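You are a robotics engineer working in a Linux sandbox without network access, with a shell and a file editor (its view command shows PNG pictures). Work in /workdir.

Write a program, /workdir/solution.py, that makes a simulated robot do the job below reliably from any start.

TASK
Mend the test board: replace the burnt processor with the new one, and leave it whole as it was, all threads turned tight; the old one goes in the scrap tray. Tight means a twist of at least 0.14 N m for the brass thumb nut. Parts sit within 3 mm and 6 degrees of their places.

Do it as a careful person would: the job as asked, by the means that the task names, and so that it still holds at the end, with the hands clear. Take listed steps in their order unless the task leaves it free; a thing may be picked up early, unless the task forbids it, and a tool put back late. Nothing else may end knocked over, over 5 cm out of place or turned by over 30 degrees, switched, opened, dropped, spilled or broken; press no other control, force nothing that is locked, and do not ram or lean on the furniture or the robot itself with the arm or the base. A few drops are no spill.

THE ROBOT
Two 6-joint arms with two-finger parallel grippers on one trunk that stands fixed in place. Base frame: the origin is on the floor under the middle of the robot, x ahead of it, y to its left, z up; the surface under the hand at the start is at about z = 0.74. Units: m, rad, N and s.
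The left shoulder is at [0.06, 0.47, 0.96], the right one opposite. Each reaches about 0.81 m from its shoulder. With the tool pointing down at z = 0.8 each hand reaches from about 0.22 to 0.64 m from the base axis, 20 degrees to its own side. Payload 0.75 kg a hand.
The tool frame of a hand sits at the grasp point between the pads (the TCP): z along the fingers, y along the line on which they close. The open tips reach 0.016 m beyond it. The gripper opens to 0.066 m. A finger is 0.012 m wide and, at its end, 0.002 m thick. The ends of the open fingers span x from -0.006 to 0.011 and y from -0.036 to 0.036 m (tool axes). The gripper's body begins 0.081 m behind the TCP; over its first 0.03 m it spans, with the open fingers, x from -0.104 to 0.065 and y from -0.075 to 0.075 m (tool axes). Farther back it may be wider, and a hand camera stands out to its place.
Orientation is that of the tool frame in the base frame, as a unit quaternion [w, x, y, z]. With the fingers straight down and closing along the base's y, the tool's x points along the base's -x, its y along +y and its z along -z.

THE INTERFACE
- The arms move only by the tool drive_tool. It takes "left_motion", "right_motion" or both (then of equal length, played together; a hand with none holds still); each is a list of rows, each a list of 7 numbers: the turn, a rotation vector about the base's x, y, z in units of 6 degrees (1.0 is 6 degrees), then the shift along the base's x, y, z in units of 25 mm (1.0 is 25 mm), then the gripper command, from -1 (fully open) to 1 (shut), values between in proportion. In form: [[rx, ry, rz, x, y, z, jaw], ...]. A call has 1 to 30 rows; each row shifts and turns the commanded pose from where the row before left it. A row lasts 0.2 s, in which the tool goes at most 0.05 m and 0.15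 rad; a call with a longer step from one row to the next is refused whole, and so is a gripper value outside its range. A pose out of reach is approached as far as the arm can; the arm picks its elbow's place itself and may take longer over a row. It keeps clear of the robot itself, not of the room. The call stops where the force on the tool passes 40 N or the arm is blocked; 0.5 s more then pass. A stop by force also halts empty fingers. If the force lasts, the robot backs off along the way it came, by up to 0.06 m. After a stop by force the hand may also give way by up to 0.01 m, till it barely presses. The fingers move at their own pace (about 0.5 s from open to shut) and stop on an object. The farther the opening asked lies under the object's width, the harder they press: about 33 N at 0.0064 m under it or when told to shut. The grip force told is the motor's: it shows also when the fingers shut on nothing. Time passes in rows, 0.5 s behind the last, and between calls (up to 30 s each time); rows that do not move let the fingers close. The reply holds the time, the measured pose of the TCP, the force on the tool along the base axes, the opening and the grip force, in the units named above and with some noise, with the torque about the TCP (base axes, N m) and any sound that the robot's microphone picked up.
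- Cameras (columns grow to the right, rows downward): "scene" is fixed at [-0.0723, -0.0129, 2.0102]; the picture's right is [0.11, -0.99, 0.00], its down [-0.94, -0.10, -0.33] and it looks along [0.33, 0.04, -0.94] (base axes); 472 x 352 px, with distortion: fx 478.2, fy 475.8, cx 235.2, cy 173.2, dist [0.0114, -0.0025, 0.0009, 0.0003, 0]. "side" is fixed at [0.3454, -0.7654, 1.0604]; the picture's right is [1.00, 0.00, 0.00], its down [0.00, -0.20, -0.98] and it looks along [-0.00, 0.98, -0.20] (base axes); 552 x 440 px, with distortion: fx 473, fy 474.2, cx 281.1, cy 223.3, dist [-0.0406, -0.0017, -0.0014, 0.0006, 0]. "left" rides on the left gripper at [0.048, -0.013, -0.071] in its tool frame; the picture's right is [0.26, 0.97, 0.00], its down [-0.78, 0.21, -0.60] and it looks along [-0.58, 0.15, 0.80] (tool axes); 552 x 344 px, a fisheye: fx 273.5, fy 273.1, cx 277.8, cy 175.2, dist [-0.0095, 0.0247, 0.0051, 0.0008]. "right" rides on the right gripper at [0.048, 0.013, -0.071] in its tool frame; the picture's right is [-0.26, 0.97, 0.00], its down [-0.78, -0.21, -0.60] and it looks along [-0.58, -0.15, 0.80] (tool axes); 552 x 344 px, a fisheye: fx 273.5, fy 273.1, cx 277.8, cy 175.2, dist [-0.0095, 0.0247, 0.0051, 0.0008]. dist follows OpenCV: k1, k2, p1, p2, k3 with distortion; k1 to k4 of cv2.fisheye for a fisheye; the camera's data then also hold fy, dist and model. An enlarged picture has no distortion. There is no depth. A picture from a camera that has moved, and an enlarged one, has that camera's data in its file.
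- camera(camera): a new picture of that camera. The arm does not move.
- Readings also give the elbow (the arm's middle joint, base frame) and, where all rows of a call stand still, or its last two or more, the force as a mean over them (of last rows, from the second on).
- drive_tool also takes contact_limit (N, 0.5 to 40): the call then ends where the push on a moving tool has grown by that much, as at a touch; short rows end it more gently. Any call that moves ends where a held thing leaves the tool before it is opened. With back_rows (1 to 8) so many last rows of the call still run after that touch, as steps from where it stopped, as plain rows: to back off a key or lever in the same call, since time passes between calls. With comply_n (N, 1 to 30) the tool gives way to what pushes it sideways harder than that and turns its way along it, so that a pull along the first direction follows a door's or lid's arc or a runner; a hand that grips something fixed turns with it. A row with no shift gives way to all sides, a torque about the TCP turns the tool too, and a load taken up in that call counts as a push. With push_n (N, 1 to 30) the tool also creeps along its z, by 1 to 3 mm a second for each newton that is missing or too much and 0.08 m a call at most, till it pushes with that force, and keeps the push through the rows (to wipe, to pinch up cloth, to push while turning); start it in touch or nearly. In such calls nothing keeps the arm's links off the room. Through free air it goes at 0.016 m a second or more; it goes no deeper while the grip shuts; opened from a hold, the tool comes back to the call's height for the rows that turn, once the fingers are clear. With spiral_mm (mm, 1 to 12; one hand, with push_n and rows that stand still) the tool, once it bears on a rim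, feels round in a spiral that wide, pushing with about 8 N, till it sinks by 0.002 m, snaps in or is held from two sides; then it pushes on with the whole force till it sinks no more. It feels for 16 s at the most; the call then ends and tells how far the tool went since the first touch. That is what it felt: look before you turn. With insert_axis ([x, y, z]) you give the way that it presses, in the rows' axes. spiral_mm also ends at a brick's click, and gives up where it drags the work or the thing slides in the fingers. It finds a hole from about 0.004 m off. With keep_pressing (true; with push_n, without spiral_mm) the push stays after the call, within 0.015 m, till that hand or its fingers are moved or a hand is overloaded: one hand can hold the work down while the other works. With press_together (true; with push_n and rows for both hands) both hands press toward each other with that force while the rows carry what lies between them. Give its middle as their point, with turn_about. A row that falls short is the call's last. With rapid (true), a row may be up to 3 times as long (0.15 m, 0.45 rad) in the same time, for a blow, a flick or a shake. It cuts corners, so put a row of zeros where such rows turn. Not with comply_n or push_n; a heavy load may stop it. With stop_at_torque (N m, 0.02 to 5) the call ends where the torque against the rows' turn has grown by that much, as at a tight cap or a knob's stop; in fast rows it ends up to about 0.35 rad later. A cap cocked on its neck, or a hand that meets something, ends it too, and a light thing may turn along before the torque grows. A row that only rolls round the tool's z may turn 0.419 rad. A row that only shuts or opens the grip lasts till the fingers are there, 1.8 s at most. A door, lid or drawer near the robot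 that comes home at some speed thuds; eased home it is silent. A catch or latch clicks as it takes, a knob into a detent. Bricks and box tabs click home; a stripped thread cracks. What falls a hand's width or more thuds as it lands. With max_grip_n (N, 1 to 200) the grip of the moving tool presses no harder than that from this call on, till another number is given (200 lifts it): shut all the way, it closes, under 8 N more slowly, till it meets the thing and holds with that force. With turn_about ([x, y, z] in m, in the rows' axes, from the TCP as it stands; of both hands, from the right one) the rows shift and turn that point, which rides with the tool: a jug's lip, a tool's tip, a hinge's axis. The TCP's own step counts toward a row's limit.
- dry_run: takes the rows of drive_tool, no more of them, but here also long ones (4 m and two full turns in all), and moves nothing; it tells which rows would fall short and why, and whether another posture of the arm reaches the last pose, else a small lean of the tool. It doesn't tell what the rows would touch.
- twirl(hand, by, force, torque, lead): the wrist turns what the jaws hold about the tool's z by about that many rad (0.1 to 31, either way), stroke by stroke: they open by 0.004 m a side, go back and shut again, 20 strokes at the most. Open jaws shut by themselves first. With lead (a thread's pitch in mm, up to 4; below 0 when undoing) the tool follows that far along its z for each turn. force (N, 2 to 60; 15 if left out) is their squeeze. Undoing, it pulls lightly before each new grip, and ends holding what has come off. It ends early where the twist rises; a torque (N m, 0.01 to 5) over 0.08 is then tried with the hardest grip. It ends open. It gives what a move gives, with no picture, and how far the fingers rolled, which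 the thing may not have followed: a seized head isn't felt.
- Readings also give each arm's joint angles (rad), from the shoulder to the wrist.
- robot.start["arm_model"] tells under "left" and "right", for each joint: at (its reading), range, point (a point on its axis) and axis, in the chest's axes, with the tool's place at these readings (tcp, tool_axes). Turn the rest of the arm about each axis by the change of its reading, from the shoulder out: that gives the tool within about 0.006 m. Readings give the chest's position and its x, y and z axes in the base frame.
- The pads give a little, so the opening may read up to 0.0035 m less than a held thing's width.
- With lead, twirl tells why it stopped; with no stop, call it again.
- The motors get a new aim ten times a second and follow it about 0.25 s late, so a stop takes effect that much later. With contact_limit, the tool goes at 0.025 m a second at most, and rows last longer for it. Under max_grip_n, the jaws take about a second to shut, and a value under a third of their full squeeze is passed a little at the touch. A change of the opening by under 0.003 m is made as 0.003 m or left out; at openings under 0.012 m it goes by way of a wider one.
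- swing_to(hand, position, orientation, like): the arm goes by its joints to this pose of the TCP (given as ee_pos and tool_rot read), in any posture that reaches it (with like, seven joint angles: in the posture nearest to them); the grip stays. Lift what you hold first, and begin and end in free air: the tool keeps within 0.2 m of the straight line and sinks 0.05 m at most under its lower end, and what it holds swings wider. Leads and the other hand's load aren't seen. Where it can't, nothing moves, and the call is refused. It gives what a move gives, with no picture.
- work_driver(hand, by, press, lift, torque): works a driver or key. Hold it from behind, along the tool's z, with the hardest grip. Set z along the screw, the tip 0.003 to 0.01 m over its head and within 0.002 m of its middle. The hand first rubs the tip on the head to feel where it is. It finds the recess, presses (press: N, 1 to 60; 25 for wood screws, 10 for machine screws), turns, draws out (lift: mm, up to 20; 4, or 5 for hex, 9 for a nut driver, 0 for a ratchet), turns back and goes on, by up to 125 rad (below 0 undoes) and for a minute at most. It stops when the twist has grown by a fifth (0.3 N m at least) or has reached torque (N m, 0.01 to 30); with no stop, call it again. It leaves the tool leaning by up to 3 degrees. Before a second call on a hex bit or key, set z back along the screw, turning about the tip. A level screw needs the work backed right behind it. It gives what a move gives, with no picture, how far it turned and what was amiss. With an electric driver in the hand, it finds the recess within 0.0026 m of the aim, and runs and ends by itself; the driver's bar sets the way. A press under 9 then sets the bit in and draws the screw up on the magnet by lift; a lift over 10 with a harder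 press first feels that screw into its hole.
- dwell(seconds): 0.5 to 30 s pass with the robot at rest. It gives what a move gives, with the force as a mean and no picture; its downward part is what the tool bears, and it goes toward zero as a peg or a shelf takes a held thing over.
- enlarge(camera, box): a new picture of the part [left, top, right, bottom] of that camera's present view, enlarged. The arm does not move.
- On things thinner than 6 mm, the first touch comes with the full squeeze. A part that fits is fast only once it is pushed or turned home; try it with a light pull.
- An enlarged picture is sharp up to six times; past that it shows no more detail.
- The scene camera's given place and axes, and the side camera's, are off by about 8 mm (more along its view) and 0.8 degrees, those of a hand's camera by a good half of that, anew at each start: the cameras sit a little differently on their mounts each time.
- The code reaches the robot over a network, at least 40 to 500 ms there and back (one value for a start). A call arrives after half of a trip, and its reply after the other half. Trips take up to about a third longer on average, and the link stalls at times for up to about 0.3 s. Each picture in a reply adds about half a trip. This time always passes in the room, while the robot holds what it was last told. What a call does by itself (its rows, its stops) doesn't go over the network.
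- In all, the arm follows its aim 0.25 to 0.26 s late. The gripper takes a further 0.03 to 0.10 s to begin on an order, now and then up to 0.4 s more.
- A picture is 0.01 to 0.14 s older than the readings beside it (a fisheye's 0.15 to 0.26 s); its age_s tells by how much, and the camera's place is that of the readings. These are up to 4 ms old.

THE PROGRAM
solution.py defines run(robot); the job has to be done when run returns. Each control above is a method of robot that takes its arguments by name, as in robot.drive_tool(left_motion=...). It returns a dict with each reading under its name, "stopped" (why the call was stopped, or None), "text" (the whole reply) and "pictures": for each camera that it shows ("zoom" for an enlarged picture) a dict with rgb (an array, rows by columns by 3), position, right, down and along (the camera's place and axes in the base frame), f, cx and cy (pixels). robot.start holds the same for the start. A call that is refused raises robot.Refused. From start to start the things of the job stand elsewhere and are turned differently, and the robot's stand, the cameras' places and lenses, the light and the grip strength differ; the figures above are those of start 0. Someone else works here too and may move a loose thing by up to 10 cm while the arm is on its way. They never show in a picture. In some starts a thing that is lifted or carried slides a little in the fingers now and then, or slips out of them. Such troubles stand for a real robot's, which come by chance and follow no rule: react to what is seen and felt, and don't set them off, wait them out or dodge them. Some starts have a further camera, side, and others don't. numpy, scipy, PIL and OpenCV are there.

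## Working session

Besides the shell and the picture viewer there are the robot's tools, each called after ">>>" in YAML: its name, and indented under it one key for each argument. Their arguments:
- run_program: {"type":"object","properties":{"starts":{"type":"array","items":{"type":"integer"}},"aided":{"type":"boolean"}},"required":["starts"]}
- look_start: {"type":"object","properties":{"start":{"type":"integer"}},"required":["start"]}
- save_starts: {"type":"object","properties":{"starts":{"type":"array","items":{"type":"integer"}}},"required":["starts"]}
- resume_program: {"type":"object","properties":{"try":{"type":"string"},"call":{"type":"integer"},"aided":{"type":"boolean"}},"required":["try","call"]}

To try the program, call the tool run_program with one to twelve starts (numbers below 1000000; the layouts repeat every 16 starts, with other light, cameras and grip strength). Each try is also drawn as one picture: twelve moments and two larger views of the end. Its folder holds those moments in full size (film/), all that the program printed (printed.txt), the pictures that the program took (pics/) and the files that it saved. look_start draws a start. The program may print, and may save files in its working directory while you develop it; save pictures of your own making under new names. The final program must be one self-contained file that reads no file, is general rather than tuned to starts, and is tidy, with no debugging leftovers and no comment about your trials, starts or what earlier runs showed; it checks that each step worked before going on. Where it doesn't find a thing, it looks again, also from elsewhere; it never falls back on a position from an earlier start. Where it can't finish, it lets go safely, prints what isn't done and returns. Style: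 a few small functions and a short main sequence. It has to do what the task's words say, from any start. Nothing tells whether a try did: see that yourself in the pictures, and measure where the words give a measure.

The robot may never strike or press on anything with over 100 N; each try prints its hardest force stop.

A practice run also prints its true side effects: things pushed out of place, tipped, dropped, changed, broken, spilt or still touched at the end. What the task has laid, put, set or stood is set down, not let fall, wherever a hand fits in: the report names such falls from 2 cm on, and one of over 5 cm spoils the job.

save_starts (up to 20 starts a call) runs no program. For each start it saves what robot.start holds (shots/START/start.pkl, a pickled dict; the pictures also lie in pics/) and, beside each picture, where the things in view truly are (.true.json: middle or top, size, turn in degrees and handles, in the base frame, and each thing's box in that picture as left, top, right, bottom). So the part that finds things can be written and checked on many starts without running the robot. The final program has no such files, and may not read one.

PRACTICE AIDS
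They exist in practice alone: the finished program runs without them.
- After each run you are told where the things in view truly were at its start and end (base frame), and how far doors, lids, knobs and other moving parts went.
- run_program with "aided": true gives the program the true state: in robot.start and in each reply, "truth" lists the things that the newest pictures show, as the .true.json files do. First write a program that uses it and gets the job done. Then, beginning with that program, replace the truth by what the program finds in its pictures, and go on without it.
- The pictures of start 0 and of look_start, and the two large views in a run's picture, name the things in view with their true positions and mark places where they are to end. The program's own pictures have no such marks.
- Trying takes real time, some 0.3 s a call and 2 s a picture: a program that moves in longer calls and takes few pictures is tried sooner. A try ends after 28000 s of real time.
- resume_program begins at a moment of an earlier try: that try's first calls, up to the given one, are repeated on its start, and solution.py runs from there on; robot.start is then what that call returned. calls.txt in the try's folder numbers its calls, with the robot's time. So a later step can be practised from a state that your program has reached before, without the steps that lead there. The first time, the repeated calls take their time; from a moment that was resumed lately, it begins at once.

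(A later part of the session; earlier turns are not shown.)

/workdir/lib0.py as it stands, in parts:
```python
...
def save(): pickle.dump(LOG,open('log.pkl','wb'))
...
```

>>> run_program:
  starts: [444,445,446,447,448,449,450,451,452,453,454,455]

```text
start 444: the program ran to its end; ended at 1352 s after 1234 calls; force stops 0; side effects: none; picture: runs/090_start444/film.png
truly, at the start (base frame, m): new processor middle [0.323, -0.138, 0.755], turned -119.0 degrees; finned aluminium block middle [0.412, 0.112, 0.78], turned -90.0 degrees; black clamp bar middle [0.412, 0.112, 0.773], turned -90.0 degrees; brass thumb nut middle [0.412, 0.172, 0.788], turned -90.0 degrees; brass thumb nut middle [0.412, 0.052, 0.788], turned -90.0 degrees; rig scrap top [0.437, -0.088, 0.744], turned -90.0 degrees; pink chip rest middle [0.323, -0.138, 0.746], turned -119.0 degrees; scrap tray middle [0.437, -0.088, 0.751], turned -90.0 degrees; pink chip rest middle [0.262, 0.317, 0.746], turned -90.0 degrees; black blower middle [0.267, -0.265, 0.745], turned -98.0 degrees; disk caddy middle [0.387, -0.263, 0.745], turned -87.0 degrees
truly, at the end (base frame, m): new processor middle [0.412, 0.112, 0.761], turned -90.0 degrees; finned aluminium block middle [0.412, 0.112, 0.78], turned -90.0 degrees; black clamp bar middle [0.413, 0.111, 0.774], turned -90.0 degrees; brass thumb nut middle [0.412, 0.172, 0.789], turned 55.0 degrees; brass thumb nut middle [0.412, 0.052, 0.788], turned 126.0 degrees; burnt processor middle [0.431, -0.082, 0.746], turned -91.0 degrees; rig scrap top [0.437, -0.088, 0.744], turned -90.0 degrees; swab tube middle [0.315, 0.507, 0.781], turned -90.0 degrees; yellow dusting brush middle [0.315, 0.62, 0.785], turned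 -90.0 degrees; green swab lid middle [0.315, 0.563, 0.748], turned -90.0 degrees; blue main board middle [0.327, -0.41, 0.748], turned -88.0 degrees; orange spray cap middle [0.315, 0.675, 0.752], turned -90.0 degrees; blue spray bottle middle [0.315, 0.735, 0.793], turned -90.0 degrees; pink chip rest middle [0.262, 0.317, 0.746], turned -90.0 degrees; pink cooler rest middle [0.497, -0.36, 0.748], turned -90.0 degrees; black blower middle [0.267, -0.265, 0.745], turned -98.0 degrees
Trouble: the burnt processor is not as it should be

start 445: the program ran to its end; ended at 1558 s after 1140 calls; force stops 0; side effects: none; picture: runs/090_start445/film.png
truly, at the start (base frame, m): new processor middle [0.278, -0.009, 0.755], turned -59.0 degrees; finned aluminium block middle [0.362, 0.212, 0.78], turned -90.0 degrees; black clamp bar middle [0.362, 0.212, 0.773], turned -90.0 degrees; brass thumb nut middle [0.362, 0.272, 0.788], turned -90.0 degrees; brass thumb nut middle [0.362, 0.152, 0.788], turned -90.0 degrees; rig scrap top [0.387, 0.012, 0.744], turned -90.0 degrees; scrap tray middle [0.387, 0.012, 0.751], turned -90.0 degrees; pink chip rest middle [0.278, -0.009, 0.746], turned -59.0 degrees; disk caddy middle [0.337, -0.163, 0.745], turned -87.0 degrees; test board leaflet middle [0.601, 0.12, 0.873], turned -84.0 degrees; black blower middle [0.217, -0.165, 0.745], turned -98.0 degrees; copper heat pipe middle [0.447, -0.258, 0.753], turned -90.0 degrees; pink cooler rest middle [0.447, -0.26, 0.748], turned -90.0 degrees; swab tube middle [0.265, 0.607, 0.781], turned -90.0 degrees; pink chip rest middle [0.212, 0.417, 0.746], turned -90.0 degrees; blue main board middle [0.277, -0.31, 0.748], turned -88.0 degrees
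truly, at the end (base frame, m): finned aluminium block middle [0.362, 0.212, 0.78], turned -90.0 degrees; black clamp bar middle [0.363, 0.211, 0.773], turned -90.0 degrees; brass thumb nut middle [0.362, 0.272, 0.789], turned -35.0 degrees; brass thumb nut middle [0.362, 0.152, 0.788], turned -173.0 degrees; burnt processor middle [0.377, 0.021, 0.746], turned -92.0 degrees; rig scrap top [0.387, 0.012, 0.744], turned -90.0 degrees; swab tube middle [0.265, 0.607, 0.781], turned -90.0 degrees; green swab lid middle [0.265, 0.663, 0.748], turned -90.0 degrees; pink chip rest middle [0.212, 0.417, 0.746], turned -90.0 degrees; yellow dusting brush middle [0.265, 0.72, 0.785], turned -90.0 degrees; blue main board middle [0.277, -0.31, 0.748], turned -88.0 degrees; orange spray cap middle [0.265, 0.775, 0.752], turned -90.0 degrees; right lid hinge middle [0.547, -0.365, 0.766], turned -85.0 degrees; white cleaning caddy middle [0.45, 0.74, 0.754], turned -90.0 degrees; blue spray bottle middle [0.265, 0.835, 0.793], turned -90.0 degrees; pink cooler rest middle [0.447, -0.26, 0.748], turned -90.0 degrees

start 446: the program ran to its end; ended at 1773 s after 1309 calls; force stops 0; side effects: none; picture: runs/090_start446/film.png
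truly, at the start (base frame, m): new processor middle [0.293, -0.105, 0.755], turned -56.0 degrees; finned aluminium block middle [0.412, 0.112, 0.78], turned -90.0 degrees; black clamp bar middle [0.412, 0.112, 0.773], turned -90.0 degrees; brass thumb nut middle [0.412, 0.172, 0.788], turned -90.0 degrees; brass thumb nut middle [0.412, 0.052, 0.788], turned -90.0 degrees; rig scrap top [0.437, -0.088, 0.744], turned -90.0 degrees; pink chip rest middle [0.293, -0.105, 0.746], turned -56.0 degrees; scrap tray middle [0.437, -0.088, 0.751], turned -90.0 degrees; pink chip rest middle [0.262, 0.317, 0.746], turned -90.0 degrees; disk caddy middle [0.387, -0.263, 0.745], turned -87.0 degrees; black blower middle [0.267, -0.265, 0.745], turned -98.0 degrees; copper heat pipe middle [0.497, -0.358, 0.753], turned -90.0 degrees; test board leaflet middle [0.691, 0.093, 0.873], turned -109.0 degrees; swab tube middle [0.315, 0.507, 0.781], turned -90.0 degrees; pink cooler rest middle [0.497, -0.36, 0.748], turned -90.0 degrees; blue main board middle [0.327, -0.41, 0.748], turned -88.0 degrees
truly, at the end (base frame, m): new processor middle [0.412, 0.113, 0.761], turned -90.0 degrees; finned aluminium block middle [0.412, 0.112, 0.78], turned -90.0 degrees; black clamp bar middle [0.413, 0.111, 0.773], turned -90.0 degrees; brass thumb nut middle [0.412, 0.172, 0.789], turned 81.0 degrees; brass thumb nut middle [0.412, 0.052, 0.788], turned 72.0 degrees; burnt processor middle [0.428, -0.081, 0.746], turned -90.0 degrees; rig scrap top [0.437, -0.088, 0.744], turned -90.0 degrees; swab tube middle [0.315, 0.507, 0.781], turned -90.0 degrees; yellow dusting brush middle [0.315, 0.62, 0.785], turned -90.0 degrees; green swab lid middle [0.315, 0.563, 0.748], turned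 -90.0 degrees; blue main board middle [0.327, -0.41, 0.748], turned -88.0 degrees; orange spray cap middle [0.315, 0.675, 0.752], turned -90.0 degrees; blue spray bottle middle [0.315, 0.735, 0.793], turned -90.0 degrees; pink chip rest middle [0.262, 0.317, 0.746], turned -90.0 degrees; pink cooler rest middle [0.497, -0.36, 0.748], turned -90.0 degrees; white cleaning caddy middle [0.5, 0.64, 0.754], turned -90.0 degrees

start 447: the program ran to its end; ended at 1462 s after 1092 calls; force stops 0; side effects: none; picture: runs/090_start447/film.png
truly, at the start (base frame, m): new processor middle [0.283, -0.02, 0.755], turned -110.0 degrees; finned aluminium block middle [0.362, 0.212, 0.78], turned -90.0 degrees; black clamp bar middle [0.362, 0.212, 0.773], turned -90.0 degrees; brass thumb nut middle [0.362, 0.272, 0.788], turned -90.0 degrees; brass thumb nut middle [0.362, 0.152, 0.788], turned -90.0 degrees; rig scrap top [0.387, 0.012, 0.744], turned -90.0 degrees; pink chip rest middle [0.283, -0.02, 0.746], turned -110.0 degrees; scrap tray middle [0.387, 0.012, 0.751], turned -90.0 degrees; disk caddy middle [0.337, -0.163, 0.745], turned -87.0 degrees; black blower middle [0.217, -0.165, 0.745], turned -98.0 degrees; pink chip rest middle [0.212, 0.417, 0.746], turned -90.0 degrees; copper heat pipe middle [0.447, -0.258, 0.753], turned -90.0 degrees; swab tube middle [0.265, 0.607, 0.781], turned -90.0 degrees; test board leaflet middle [0.665, 0.196, 0.873], turned -86.0 degrees; pink cooler rest middle [0.447, -0.26, 0.748], turned -90.0 degrees; blue main board middle [0.277, -0.31, 0.748], turned -88.0 degrees
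truly, at the end (base frame, m): new processor middle [0.362, 0.213, 0.761], turned -90.0 degrees; finned aluminium block middle [0.362, 0.212, 0.78], turned -90.0 degrees; black clamp bar middle [0.363, 0.212, 0.774], turned -90.0 degrees; brass thumb nut middle [0.362, 0.272, 0.789], turned -1.0 degrees; brass thumb nut middle [0.362, 0.152, 0.788], turned -160.0 degrees; burnt processor middle [0.375, 0.021, 0.746], turned -90.0 degrees; rig scrap top [0.387, 0.012, 0.744], turned -90.0 degrees; swab tube middle [0.265, 0.607, 0.781], turned -90.0 degrees; green swab lid middle [0.265, 0.663, 0.748], turned -90.0 degrees; pink chip rest middle [0.212, 0.417, 0.746], turned -90.0 degrees; yellow dusting brush middle [0.265, 0.72, 0.785], turned -90.0 degrees; blue main board middle [0.277, -0.31, 0.748], turned -88.0 degrees; orange spray cap middle [0.265, 0.775, 0.752], turned -90.0 degrees; blue spray bottle middle [0.265, 0.835, 0.793], turned -90.0 degrees; right lid hinge middle [0.547, -0.365, 0.766], turned -85.0 degrees; white cleaning caddy middle [0.45, 0.74, 0.754], turned -90.0 degrees

start 448: the program ran to its end; ended at 1299 s after 1117 calls; force stops 0; side effects: none; picture: runs/090_start448/film.png
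truly, at the start (base frame, m): new processor middle [0.267, 0.008, 0.755], turned -86.0 degrees; finned aluminium block middle [0.412, 0.112, 0.78], turned -90.0 degrees; black clamp bar middle [0.412, 0.112, 0.773], turned -90.0 degrees; brass thumb nut middle [0.412, 0.172, 0.788], turned -90.0 degrees; brass thumb nut middle [0.412, 0.052, 0.788], turned -90.0 degrees; rig scrap top [0.437, -0.088, 0.744], turned -90.0 degrees; scrap tray middle [0.437, -0.088, 0.751], turned -90.0 degrees; pink chip rest middle [0.267, 0.008, 0.746], turned -86.0 degrees; disk caddy middle [0.387, -0.263, 0.745], turned -87.0 degrees; black blower middle [0.267, -0.265, 0.745], turned -98.0 degrees; pink chip rest middle [0.262, 0.317, 0.746], turned -90.0 degrees; copper heat pipe middle [0.497, -0.358, 0.753], turned -90.0 degrees; pink cooler rest middle [0.497, -0.36, 0.748], turned -90.0 degrees; blue main board middle [0.327, -0.41, 0.748], turned -88.0 degrees; test board leaflet middle [0.689, 0.059, 0.873], turned -72.0 degrees; swab tube middle [0.315, 0.507, 0.781], turned -90.0 degrees
truly, at the end (base frame, m): new processor middle [0.412, 0.112, 0.761], turned -90.0 degrees; finned aluminium block middle [0.412, 0.112, 0.78], turned -90.0 degrees; black clamp bar middle [0.413, 0.112, 0.774], turned -90.0 degrees; brass thumb nut middle [0.412, 0.172, 0.789], turned -19.0 degrees; brass thumb nut middle [0.412, 0.052, 0.788], turned -148.0 degrees; burnt processor middle [0.429, -0.097, 0.746], turned -90.0 degrees; rig scrap top [0.437, -0.088, 0.744], turned -90.0 degrees; swab tube middle [0.315, 0.507, 0.781], turned -90.0 degrees; yellow dusting brush middle [0.315, 0.62, 0.785], turned -90.0 degrees; green swab lid middle [0.315, 0.563, 0.748], turned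 -90.0 degrees; blue main board middle [0.327, -0.41, 0.748], turned -88.0 degrees; orange spray cap middle [0.315, 0.675, 0.752], turned -90.0 degrees; blue spray bottle middle [0.315, 0.735, 0.793], turned -90.0 degrees; pink chip rest middle [0.262, 0.317, 0.746], turned -90.0 degrees; black blower middle [0.267, -0.265, 0.745], turned -98.0 degrees; pink cooler rest middle [0.497, -0.36, 0.748], turned -90.0 degrees
Trouble: stopped in row 14 (left hand): the held thing left the tool; the commanded pose is now the measured one

start 449: the program ran to its end; ended at 1590 s after 1064 calls; force stops 0; side effects: none; picture: runs/090_start449/film.png
truly, at the start (base frame, m): new processor middle [0.31, 0.062, 0.755], turned -91.0 degrees; finned aluminium block middle [0.412, 0.212, 0.78], turned -90.0 degrees; black clamp bar middle [0.412, 0.212, 0.773], turned -90.0 degrees; brass thumb nut middle [0.412, 0.272, 0.788], turned -90.0 degrees; brass thumb nut middle [0.412, 0.152, 0.788], turned -90.0 degrees; rig scrap top [0.424, 0.036, 0.744], turned 24.0 degrees; pink chip rest middle [0.31, 0.062, 0.746], turned -91.0 degrees; scrap tray middle [0.424, 0.036, 0.751], turned 24.0 degrees; black blower middle [0.267, -0.165, 0.745], turned -98.0 degrees; disk caddy middle [0.387, -0.163, 0.745], turned -87.0 degrees; pink chip rest middle [0.262, 0.417, 0.746], turned -90.0 degrees; swab tube middle [0.315, 0.607, 0.781], turned -90.0 degrees; copper heat pipe middle [0.497, -0.258, 0.753], turned -90.0 degrees; test board leaflet middle [0.655, 0.116, 0.873], turned -88.0 degrees; blue main board middle [0.327, -0.31, 0.748], turned -88.0 degrees; pink cooler rest middle [0.497, -0.26, 0.748], turned -90.0 degrees
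truly, at the end (base frame, m): new processor middle [0.412, 0.212, 0.761], turned -90.0 degrees; finned aluminium block middle [0.412, 0.212, 0.78], turned -90.0 degrees; black clamp bar middle [0.413, 0.212, 0.774], turned -90.0 degrees; brass thumb nut middle [0.412, 0.272, 0.789], turned -1.0 degrees; brass thumb nut middle [0.412, 0.152, 0.788], turned -168.0 degrees; burnt processor middle [0.418, 0.044, 0.746], turned -66.0 degrees; rig scrap top [0.424, 0.036, 0.744], turned 24.0 degrees; swab tube middle [0.315, 0.607, 0.781], turned -90.0 degrees; pink chip rest middle [0.262, 0.417, 0.746], turned -90.0 degrees; green swab lid middle [0.315, 0.663, 0.748], turned -90.0 degrees; yellow dusting brush middle [0.315, 0.72, 0.785], turned -90.0 degrees; blue main board middle [0.327, -0.31, 0.748], turned -88.0 degrees; orange spray cap middle [0.315, 0.775, 0.752], turned -90.0 degrees; blue spray bottle middle [0.315, 0.835, 0.793], turned -90.0 degrees; white cleaning caddy middle [0.5, 0.74, 0.754], turned -90.0 degrees; right lid hinge middle [0.597, -0.365, 0.766], turned -85.0 degrees

start 450: the program ran to its end; ended at 1216 s after 1075 calls; force stops 0; side effects: none; picture: runs/090_start450/film.png
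truly, at the start (base frame, m): new processor middle [0.342, 0.041, 0.755], turned -93.0 degrees; finned aluminium block middle [0.462, 0.212, 0.78], turned -90.0 degrees; black clamp bar middle [0.462, 0.212, 0.773], turned -90.0 degrees; brass thumb nut middle [0.462, 0.272, 0.788], turned -90.0 degrees; brass thumb nut middle [0.462, 0.152, 0.788], turned -90.0 degrees; rig scrap top [0.487, 0.012, 0.744], turned -90.0 degrees; pink chip rest middle [0.342, 0.041, 0.746], turned -93.0 degrees; black blower middle [0.317, -0.165, 0.745], turned -98.0 degrees; scrap tray middle [0.487, 0.012, 0.751], turned -90.0 degrees; disk caddy middle [0.437, -0.163, 0.745], turned -87.0 degrees; pink chip rest middle [0.312, 0.417, 0.746], turned -90.0 degrees; copper heat pipe middle [0.547, -0.258, 0.753], turned -90.0 degrees; test board leaflet middle [0.691, 0.194, 0.873], turned -91.0 degrees; blue main board middle [0.377, -0.31, 0.748], turned -88.0 degrees; swab tube middle [0.365, 0.607, 0.781], turned -90.0 degrees; pink cooler rest middle [0.547, -0.26, 0.748], turned -90.0 degrees
truly, at the end (base frame, m): new processor middle [0.462, 0.212, 0.761], turned -90.0 degrees; finned aluminium block middle [0.462, 0.212, 0.78], turned -90.0 degrees; black clamp bar middle [0.463, 0.211, 0.774], turned -90.0 degrees; brass thumb nut middle [0.462, 0.272, 0.789], turned 4.0 degrees; brass thumb nut middle [0.462, 0.152, 0.788], turned 163.0 degrees; burnt processor middle [0.48, 0.019, 0.746], turned -92.0 degrees; rig scrap top [0.487, 0.012, 0.744], turned -90.0 degrees; swab tube middle [0.365, 0.607, 0.781], turned -90.0 degrees; pink chip rest middle [0.312, 0.417, 0.746], turned -90.0 degrees; green swab lid middle [0.365, 0.663, 0.748], turned -90.0 degrees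; yellow dusting brush middle [0.365, 0.72, 0.785], turned -90.0 degrees; blue main board middle [0.377, -0.31, 0.748], turned -88.0 degrees; black blower middle [0.317, -0.165, 0.745], turned -98.0 degrees

start 451: the program ran to its end; ended at 1444 s after 1127 calls; force stops 0; side effects: none; picture: runs/090_start451/film.png
truly, at the start (base frame, m): new processor middle [0.273, -0.03, 0.755], turned -61.0 degrees; finned aluminium block middle [0.412, 0.112, 0.78], turned -90.0 degrees; black clamp bar middle [0.412, 0.112, 0.773], turned -90.0 degrees; brass thumb nut middle [0.412, 0.172, 0.788], turned -90.0 degrees; brass thumb nut middle [0.412, 0.052, 0.788], turned -90.0 degrees; rig scrap top [0.437, -0.088, 0.744], turned -90.0 degrees; pink chip rest middle [0.273, -0.03, 0.746], turned -61.0 degrees; pink chip rest middle [0.262, 0.317, 0.746], turned -90.0 degrees; scrap tray middle [0.437, -0.088, 0.751], turned -90.0 degrees; black blower middle [0.267, -0.265, 0.745], turned -98.0 degrees; disk caddy middle [0.387, -0.263, 0.745], turned -87.0 degrees; test board leaflet middle [0.627, 0.028, 0.873], turned -91.0 degrees; swab tube middle [0.315, 0.507, 0.781], turned -90.0 degrees
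truly, at the end (base frame, m): new processor middle [0.412, 0.112, 0.761], turned -90.0 degrees; finned aluminium block middle [0.412, 0.112, 0.78], turned -90.0 degrees; black clamp bar middle [0.412, 0.112, 0.774], turned -90.0 degrees; brass thumb nut middle [0.412, 0.172, 0.788], turned -85.0 degrees; brass thumb nut middle [0.412, 0.052, 0.789], turned -92.0 degrees; burnt processor middle [0.431, -0.078, 0.746], turned -90.0 degrees; rig scrap top [0.437, -0.088, 0.744], turned -90.0 degrees; swab tube middle [0.315, 0.507, 0.781], turned -90.0 degrees; yellow dusting brush middle [0.315, 0.62, 0.785], turned -90.0 degrees; green swab lid middle [0.315, 0.563, 0.748], turned -90.0 degrees; blue main board middle [0.327, -0.41, 0.748], turned -88.0 degrees; orange spray cap middle [0.315, 0.675, 0.752], turned -90.0 degrees; blue spray bottle middle [0.315, 0.735, 0.793], turned -90.0 degrees; pink chip rest middle [0.262, 0.317, 0.746], turned -90.0 degrees; pink cooler rest middle [0.497, -0.36, 0.748], turned -90.0 degrees; black blower middle [0.267, -0.265, 0.745], turned -98.0 degrees

start 452: the program ran to its end; ended at 1310 s after 1205 calls; force stops 0; side effects: none; picture: runs/090_start452/film.png
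truly, at the start (base frame, m): new processor middle [0.299, -0.094, 0.755], turned -99.0 degrees; finned aluminium block middle [0.412, 0.112, 0.78], turned -90.0 degrees; black clamp bar middle [0.412, 0.112, 0.773], turned -90.0 degrees; brass thumb nut middle [0.412, 0.172, 0.788], turned -90.0 degrees; brass thumb nut middle [0.412, 0.052, 0.788], turned -90.0 degrees; rig scrap top [0.417, -0.092, 0.744], turned 161.0 degrees; pink chip rest middle [0.299, -0.094, 0.746], turned -99.0 degrees; scrap tray middle [0.417, -0.092, 0.751], turned 161.0 degrees; disk caddy middle [0.387, -0.263, 0.745], turned -87.0 degrees; black blower middle [0.267, -0.265, 0.745], turned -98.0 degrees; copper heat pipe middle [0.497, -0.358, 0.753], turned -90.0 degrees; blue main board middle [0.327, -0.41, 0.748], turned -88.0 degrees; pink cooler rest middle [0.497, -0.36, 0.748], turned -90.0 degrees; pink chip rest middle [0.262, 0.317, 0.746], turned -90.0 degrees; test board leaflet middle [0.714, 0.01, 0.873], turned -84.0 degrees
truly, at the end (base frame, m): new processor middle [0.412, 0.112, 0.761], turned -90.0 degrees; finned aluminium block middle [0.412, 0.112, 0.78], turned -90.0 degrees; black clamp bar middle [0.413, 0.112, 0.773], turned -90.0 degrees; brass thumb nut middle [0.412, 0.172, 0.789], turned -81.0 degrees; brass thumb nut middle [0.412, 0.052, 0.788], turned -130.0 degrees; burnt processor middle [0.411, -0.083, 0.746], turned -110.0 degrees; rig scrap top [0.417, -0.092, 0.744], turned 161.0 degrees; swab tube middle [0.315, 0.507, 0.781], turned -90.0 degrees; yellow dusting brush middle [0.315, 0.62, 0.785], turned -90.0 degrees; green swab lid middle [0.315, 0.563, 0.748], turned -90.0 degrees; blue main board middle [0.327, -0.41, 0.748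], turned -88.0 degrees; orange spray cap middle [0.315, 0.675, 0.752], turned -90.0 degrees; blue spray bottle middle [0.315, 0.735, 0.793], turned -90.0 degrees; pink chip rest middle [0.262, 0.317, 0.746], turned -90.0 degrees; black blower middle [0.267, -0.265, 0.745], turned -98.0 degrees; white cleaning caddy middle [0.5, 0.64, 0.754], turned -90.0 degrees
Trouble: stopped in row 7 (left hand): the held thing left the tool; the commanded pose is now the measured one

start 453: the program ran to its end; ended at 1503 s after 1181 calls; force stops 0; side effects: none; picture: runs/090_start453/film.png
truly, at the start (base frame, m): new processor middle [0.303, -0.056, 0.755], turned -69.0 degrees; finned aluminium block middle [0.412, 0.112, 0.78], turned -90.0 degrees; black clamp bar middle [0.412, 0.112, 0.773], turned -90.0 degrees; brass thumb nut middle [0.412, 0.172, 0.788], turned -90.0 degrees; brass thumb nut middle [0.412, 0.052, 0.788], turned -90.0 degrees; rig scrap top [0.408, -0.061, 0.744], turned -83.0 degrees; pink chip rest middle [0.303, -0.056, 0.746], turned -69.0 degrees; scrap tray middle [0.408, -0.061, 0.751], turned -83.0 degrees; pink chip rest middle [0.262, 0.317, 0.746], turned -90.0 degrees; disk caddy middle [0.387, -0.263, 0.745], turned -87.0 degrees; black blower middle [0.267, -0.265, 0.745], turned -98.0 degrees; test board leaflet middle [0.65, 0.011, 0.873], turned -104.0 degrees; swab tube middle [0.315, 0.507, 0.781], turned -90.0 degrees; copper heat pipe middle [0.497, -0.358, 0.753], turned -90.0 degrees; pink cooler rest middle [0.497, -0.36, 0.748], turned -90.0 degrees; blue main board middle [0.327, -0.41, 0.748], turned -88.0 degrees
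truly, at the end (base frame, m): new processor middle [0.412, 0.112, 0.761], turned -90.0 degrees; finned aluminium block middle [0.412, 0.112, 0.78], turned -90.0 degrees; black clamp bar middle [0.413, 0.111, 0.774], turned -90.0 degrees; brass thumb nut middle [0.412, 0.172, 0.789], turned -8.0 degrees; brass thumb nut middle [0.412, 0.052, 0.788], turned -177.0 degrees; burnt processor middle [0.402, -0.054, 0.746], turned -83.0 degrees; rig scrap top [0.408, -0.061, 0.744], turned -83.0 degrees; swab tube middle [0.315, 0.507, 0.781], turned -90.0 degrees; yellow dusting brush middle [0.315, 0.62, 0.785], turned -90.0 degrees; green swab lid middle [0.315, 0.563, 0.748], turned -90.0 degrees; blue main board middle [0.327, -0.41, 0.748], turned -88.0 degrees; orange spray cap middle [0.315, 0.675, 0.752], turned -90.0 degrees; blue spray bottle middle [0.315, 0.735, 0.793], turned -90.0 degrees; pink chip rest middle [0.262, 0.317, 0.746], turned -90.0 degrees; pink cooler rest middle [0.497, -0.36, 0.748], turned -90.0 degrees; black blower middle [0.267, -0.265, 0.745], turned -98.0 degrees
Trouble: the clamp bar does not sit in its place

start 454: the program ran to its end; ended at 1688 s after 1236 calls; force stops 0; side effects: none; picture: runs/090_start454/film.png
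truly, at the start (base frame, m): new processor middle [0.311, -0.234, 0.755], turned -104.0 degrees; finned aluminium block middle [0.462, -0.038, 0.78], turned -90.0 degrees; black clamp bar middle [0.462, -0.038, 0.773], turned -90.0 degrees; brass thumb nut middle [0.462, 0.022, 0.788], turned -90.0 degrees; brass thumb nut middle [0.462, -0.098, 0.788], turned -90.0 degrees; rig scrap top [0.457, -0.213, 0.744], turned -103.0 degrees; disk caddy middle [0.437, -0.413, 0.745], turned -87.0 degrees; copper heat pipe middle [0.547, -0.508, 0.753], turned -90.0 degrees; black blower middle [0.317, -0.415, 0.745], turned -98.0 degrees; scrap tray middle [0.457, -0.213, 0.751], turned -103.0 degrees; pink cooler rest middle [0.547, -0.51, 0.748], turned -90.0 degrees; blue main board middle [0.377, -0.56, 0.748], turned -88.0 degrees; pink chip rest middle [0.311, -0.234, 0.746], turned -104.0 degrees; pink chip rest middle [0.312, 0.167, 0.746], turned -90.0 degrees; left lid hinge middle [0.647, -0.545, 0.766], turned -95.0 degrees; right lid hinge middle [0.647, -0.615, 0.766], turned -85.0 degrees
truly, at the end (base frame, m): new processor middle [0.462, -0.038, 0.761], turned -90.0 degrees; finned aluminium block middle [0.462, -0.038, 0.78], turned -90.0 degrees; black clamp bar middle [0.463, -0.038, 0.774], turned -90.0 degrees; brass thumb nut middle [0.462, 0.022, 0.789], turned 119.0 degrees; brass thumb nut middle [0.462, -0.098, 0.788], turned 62.0 degrees; burnt processor middle [0.448, -0.22, 0.746], turned -102.0 degrees; rig scrap top [0.457, -0.213, 0.744], turned -103.0 degrees; yellow dusting brush middle [0.365, 0.47, 0.785], turned -90.0 degrees; blue spray bottle middle [0.365, 0.585, 0.793], turned -90.0 degrees; orange spray cap middle [0.365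, 0.525, 0.752], turned -90.0 degrees; blue main board middle [0.377, -0.56, 0.748], turned -88.0 degrees; black blower middle [0.317, -0.415, 0.745], turned -98.0 degrees; swab tube middle [0.365, 0.357, 0.781], turned -90.0 degrees; green swab lid middle [0.365, 0.413, 0.748], turned -90.0 degrees; disk caddy middle [0.437, -0.413, 0.745], turned -87.0 degrees; copper heat pipe middle [0.547, -0.508, 0.753], turned -90.0 degrees
Trouble: stopped in row 12 (right hand): the held thing left the tool; the commanded pose is now the measured one

start 455: the program ran to its end; ended at 1221 s after 1087 calls; force stops 0; side effects: none; picture: runs/090_start455/film.png
truly, at the start (base frame, m): new processor middle [0.284, 0.05, 0.755], turned -80.0 degrees; finned aluminium block middle [0.462, 0.162, 0.78], turned -90.0 degrees; black clamp bar middle [0.462, 0.162, 0.773], turned -90.0 degrees; brass thumb nut middle [0.462, 0.222, 0.788], turned -90.0 degrees; brass thumb nut middle [0.462, 0.102, 0.788], turned -90.0 degrees; rig scrap top [0.471, -0.03, 0.744], turned -80.0 degrees; pink chip rest middle [0.284, 0.05, 0.746], turned -80.0 degrees; scrap tray middle [0.471, -0.03, 0.751], turned -80.0 degrees; black blower middle [0.317, -0.215, 0.745], turned -98.0 degrees; disk caddy middle [0.437, -0.213, 0.745], turned -87.0 degrees; pink chip rest middle [0.312, 0.367, 0.746], turned -90.0 degrees; swab tube middle [0.365, 0.557, 0.781], turned -90.0 degrees; copper heat pipe middle [0.547, -0.308, 0.753], turned -90.0 degrees; blue main board middle [0.377, -0.36, 0.748], turned -88.0 degrees; pink cooler rest middle [0.547, -0.31, 0.748], turned -90.0 degrees; green swab lid middle [0.365, 0.613, 0.748], turned -90.0 degrees
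truly, at the end (base frame, m): new processor middle [0.462, 0.162, 0.761], turned -90.0 degrees; finned aluminium block middle [0.462, 0.162, 0.78], turned -90.0 degrees; black clamp bar middle [0.462, 0.161, 0.773], turned -91.0 degrees; brass thumb nut middle [0.462, 0.222, 0.788], turned -100.0 degrees; brass thumb nut middle [0.462, 0.102, 0.788], turned -106.0 degrees; burnt processor middle [0.463, -0.021, 0.746], turned -79.0 degrees; rig scrap top [0.471, -0.03, 0.744], turned -81.0 degrees; swab tube middle [0.365, 0.557, 0.781], turned -90.0 degrees; yellow dusting brush middle [0.365, 0.67, 0.785], turned -90.0 degrees; green swab lid middle [0.365, 0.613, 0.748], turned -90.0 degrees; pink chip rest middle [0.312, 0.367, 0.746], turned -90.0 degrees; blue main board middle [0.377, -0.36, 0.748], turned -88.0 degrees; orange spray cap middle [0.365, 0.725, 0.752], turned -90.0 degrees; blue spray bottle middle [0.365, 0.785, 0.793], turned -90.0 degrees; black blower middle [0.317, -0.215, 0.745], turned -98.0 degrees; pink cooler rest middle [0.547, -0.31, 0.748], turned -90.0 degrees
```

```bash
cd /workdir; cp solution.py bak/solution_090.py; ls runs/090_start445 runs/090_start445/film | head -30; cat runs/090_start445/printed.txt; tail -3 runs/090_start445/calls.txt | cut -c1-200; grep -c . runs/090_start445/calls.txt
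```

```text
runs/090_start445:
calls.txt
film
film.png
pics
printed.txt
solution.py

runs/090_start445/film:
00_0s.png
01_57s.png
02_93s.png
03_164s.png
04_254s.png
05_367s.png
06_568s.png
07_737s.png
08_907s.png
09_1116s.png
10_1308s.png
11_1558s.png
1138 1551.0 s drive_tool
1139 1557.1 s drive_tool
1140 1558.0 s swing_to
1140
```

View /workdir/runs/090_start445/film.png

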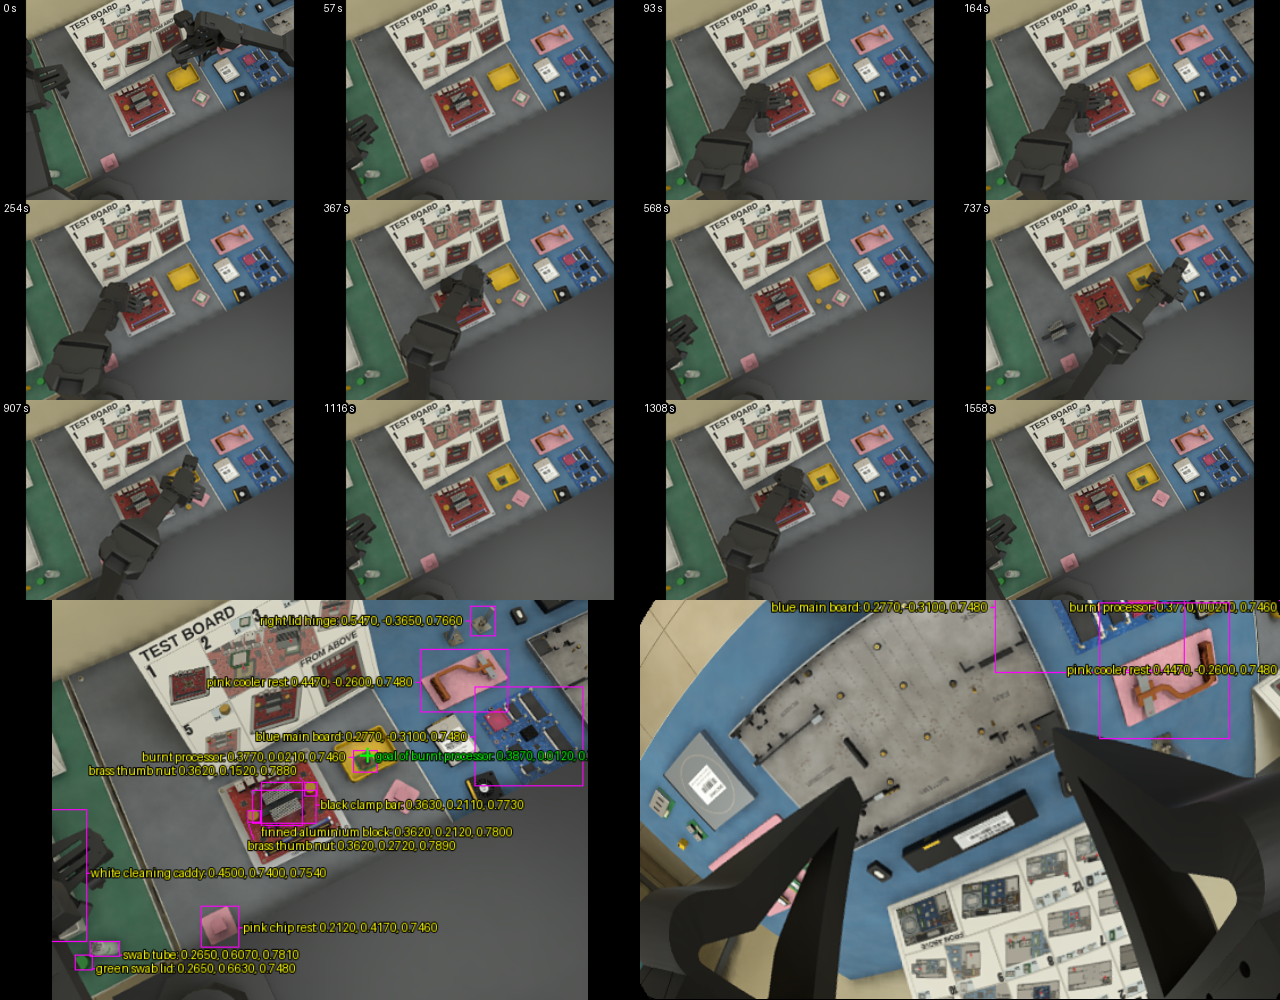

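```bash
cd /workdir && cmp solution.py bak/solution_090.py && echo same && ls runs/090_start445 && ls runs/090_start445/pics | tail -80 && wc -l runs/090_start445/calls.txt && cat runs/090_start445/printed.txt
```

```text
same
calls.txt
film
film.png
pics
printed.txt
solution.py
714_left.json
714_left.png
715_zoom.json
715_zoom.png
720_left.json
720_left.png
721_zoom.json
721_zoom.png
750_left.json
750_left.png
751_zoom.json
751_zoom.png
765_left.json
765_left.png
766_zoom.json
766_zoom.png
781_left.json
781_left.png
782_zoom.json
782_zoom.png
792_left.json
792_left.png
793_zoom.json
793_zoom.png
806_left.json
806_left.png
807_zoom.json
807_zoom.png
830_left.json
830_left.png
831_zoom.json
831_zoom.png
836_zoom.json
836_zoom.png
837_zoom.json
837_zoom.png
838_zoom.json
838_zoom.png
839_zoom.json
839_zoom.png
843_zoom.json
843_zoom.png
844_zoom.json
844_zoom.png
845_zoom.json
845_zoom.png
850_left.json
850_left.png
851_zoom.json
851_zoom.png
874_zoom.json
874_zoom.png
880_left.json
880_left.png
881_zoom.json
881_zoom.png
886_left.json
886_left.png
887_zoom.json
887_zoom.png
915_left.json
915_left.png
916_zoom.json
916_zoom.png
928_left.json
928_left.png
929_zoom.json
929_zoom.png
943_left.json
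943_left.png
944_zoom.json
944_zoom.png
956_left.json
956_left.png
957_zoom.json
957_zoom.png
982_left.json
982_left.png
983_zoom.json
983_zoom.png
1140 runs/090_start445/calls.txt
```

```bash
cd /workdir && awk '{print substr($0,1,110)}' runs/090_start445/calls.txt | grep -n -i -E "camera|enlarge|twirl" | head -120
```

```text
3:3 4.9 s camera
4:4 5.4 s enlarge
5:5 5.8 s enlarge
6:6 6.3 s enlarge
7:7 6.7 s enlarge
8:8 7.1 s enlarge
9:9 7.7 s enlarge
10:10 8.1 s enlarge
11:11 8.7 s enlarge
12:12 9.1 s enlarge
16:16 14.5 s enlarge
18:18 16.1 s enlarge
22:22 21.3 s camera
26:26 28.6 s camera
31:31 39.6 s camera
32:32 40.3 s camera
35:35 45.8 s enlarge
36:36 46.2 s enlarge
37:37 46.8 s enlarge
41:41 52.6 s camera
42:42 53.4 s enlarge
43:43 53.8 s enlarge
46:46 58.3 s enlarge
50:50 68.0 s camera
51:51 68.8 s enlarge
52:52 69.2 s enlarge
57:57 74.4 s camera
58:58 75.1 s enlarge
82:82 99.5 s camera
83:83 100.2 s enlarge
97:97 124.4 s camera
98:98 125.1 s enlarge
108:108 145.5 s camera
109:109 146.2 s enlarge
119:119 166.3 s camera
120:120 166.9 s enlarge
135:135 192.1 s camera
136:136 192.8 s enlarge
146:146 213.0 s camera
147:147 213.7 s enlarge
161:161 237.8 s camera
162:162 238.5 s enlarge
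173:173 256.2 s enlarge
182:182 286.1 s camera
183:183 286.8 s enlarge
185:185 288.7 s enlarge
198:198 308.8 s enlarge
199:199 309.2 s enlarge
203:203 315.7 s camera
204:204 316.4 s enlarge
205:205 316.9 s enlarge
208:208 322.1 s enlarge
212:212 331.7 s camera
213:213 332.4 s enlarge
214:214 332.9 s enlarge
219:219 338.1 s camera
220:220 338.9 s enlarge
238:238 356.8 s camera
239:239 357.5 s enlarge
250:250 378.6 s camera
251:251 379.3 s enlarge
261:261 399.7 s camera
262:262 400.5 s enlarge
272:272 420.5 s camera
273:273 421.2 s enlarge
293:293 451.4 s camera
294:294 452.1 s enlarge
307:307 475.3 s camera
308:308 476.0 s enlarge
319:319 497.1 s camera
320:320 497.8 s enlarge
329:329 513.8 s enlarge
338:338 544.8 s camera
339:339 545.4 s enlarge
341:341 547.3 s enlarge
355:355 568.9 s enlarge
356:356 570.2 s enlarge
360:360 578.7 s camera
361:361 579.5 s enlarge
362:362 580.2 s enlarge
367:367 585.5 s camera
368:368 586.3 s enlarge
390:390 609.7 s enlarge
396:396 622.2 s camera
397:397 623.1 s enlarge
399:399 625.1 s enlarge
412:412 642.3 s enlarge
413:413 642.8 s enlarge
414:414 643.2 s enlarge
415:415 643.8 s enlarge
419:419 652.5 s camera
420:420 653.4 s enlarge
421:421 653.9 s enlarge
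426:426 660.0 s camera
427:427 660.8 s enlarge
443:443 677.4 s enlarge
451:451 690.7 s camera
452:452 691.1 s enlarge
453:453 691.7 s enlarge
455:455 693.2 s enlarge
459:459 697.3 s camera
460:460 697.8 s enlarge
462:462 700.3 s enlarge
474:474 717.5 s enlarge
475:475 718.0 s enlarge
476:476 718.5 s enlarge
477:477 719.0 s enlarge
478:478 719.5 s enlarge
482:482 727.1 s enlarge
483:483 727.9 s enlarge
484:484 728.4 s enlarge
489:489 734.7 s enlarge
490:490 735.1 s enlarge
513:513 758.4 s enlarge
521:521 771.5 s camera
522:522 772.2 s enlarge
525:525 775.9 s camera
526:526 776.7 s enlarge
544:544 796.3 s camera
545:545 797.1 s enlarge
```

```bash
cd /workdir && sed -n '500,560p' runs/090_start445/calls.txt | cut -c1-120; ls runs/090_start445/pics | grep png | sort -n | awk -F_ '$1>=500 && $1<=620' | tr '\n' ' '
```

```text
500 745.4 s drive_tool
501 746.5 s drive_tool
502 747.5 s drive_tool
503 748.5 s drive_tool
504 749.5 s drive_tool
505 750.5 s drive_tool
506 751.5 s drive_tool
507 752.6 s drive_tool
508 753.6 s drive_tool
509 754.7 s drive_tool
510 755.7 s drive_tool
511 756.9 s drive_tool
512 758.1 s drive_tool
513 758.4 s enlarge
514 762.5 s drive_tool
515 763.5 s swing_to
516 765.7 s drive_tool
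517 766.7 s swing_to
518 768.9 s drive_tool
519 769.9 s swing_to
520 771.2 s dwell
521 771.5 s camera
522 772.2 s enlarge
523 774.3 s drive_tool
524 775.6 s dwell
525 775.9 s camera
526 776.7 s enlarge
527 778.5 s drive_tool
528 779.6 s drive_tool
529 780.5 s drive_tool
530 781.5 s drive_tool
531 782.5 s drive_tool
532 783.5 s drive_tool
533 784.5 s drive_tool
534 785.5 s drive_tool
535 786.5 s drive_tool
536 787.5 s drive_tool
537 788.5 s drive_tool
538 789.5 s drive_tool
539 790.5 s drive_tool
540 791.6 s drive_tool
541 792.8 s drive_tool
542 794.7 s drive_tool
543 796.0 s dwell
544 796.3 s camera
545 797.1 s enlarge
546 799.1 s drive_tool
547 804.8 s drive_tool
548 805.8 s swing_to
549 806.0 s enlarge
550 811.1 s drive_tool
551 812.2 s swing_to
552 813.5 s dwell
553 813.8 s enlarge
554 814.7 s enlarge
555 815.5 s enlarge
556 817.0 s drive_tool
557 818.0 s swing_to
558 819.7 s drive_tool
559 821.0 s dwell
560 821.2 s camera
501_zoom.png 505_left.png 506_zoom.png 509_zoom.png 521_zoom.png 522_zoom.png 523_zoom.png 524_zoom.png 525_zoom.png 529_zoom.png 530_zoom.png 531_zoom.png 536_zoom.png 537_zoom.png 561_zoom.png 569_left.png 570_zoom.png 573_left.png 574_zoom.png 593_left.png 594_zoom.png 598_zoom.png 602_zoom.png 603_zoom.png 604_zoom.png 610_left.png 611_zoom.png 
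```

```bash
cd /workdir && python3 -c "
from PIL import Image
ims=[Image.open('runs/090_start445/pics/'+n).convert('RGB').resize((480,400)) for n in ['561_zoom.png','570_zoom.png','594_zoom.png','602_zoom.png','603_zoom.png','611_zoom.png']]
W=Image.new('RGB',(1440,800))
for i,m in enumerate(ims): W.paste(m,((i%3)*480,(i//3)*400))
W.save('/tmp/c445.png')
"
```

```text
(no output)
```

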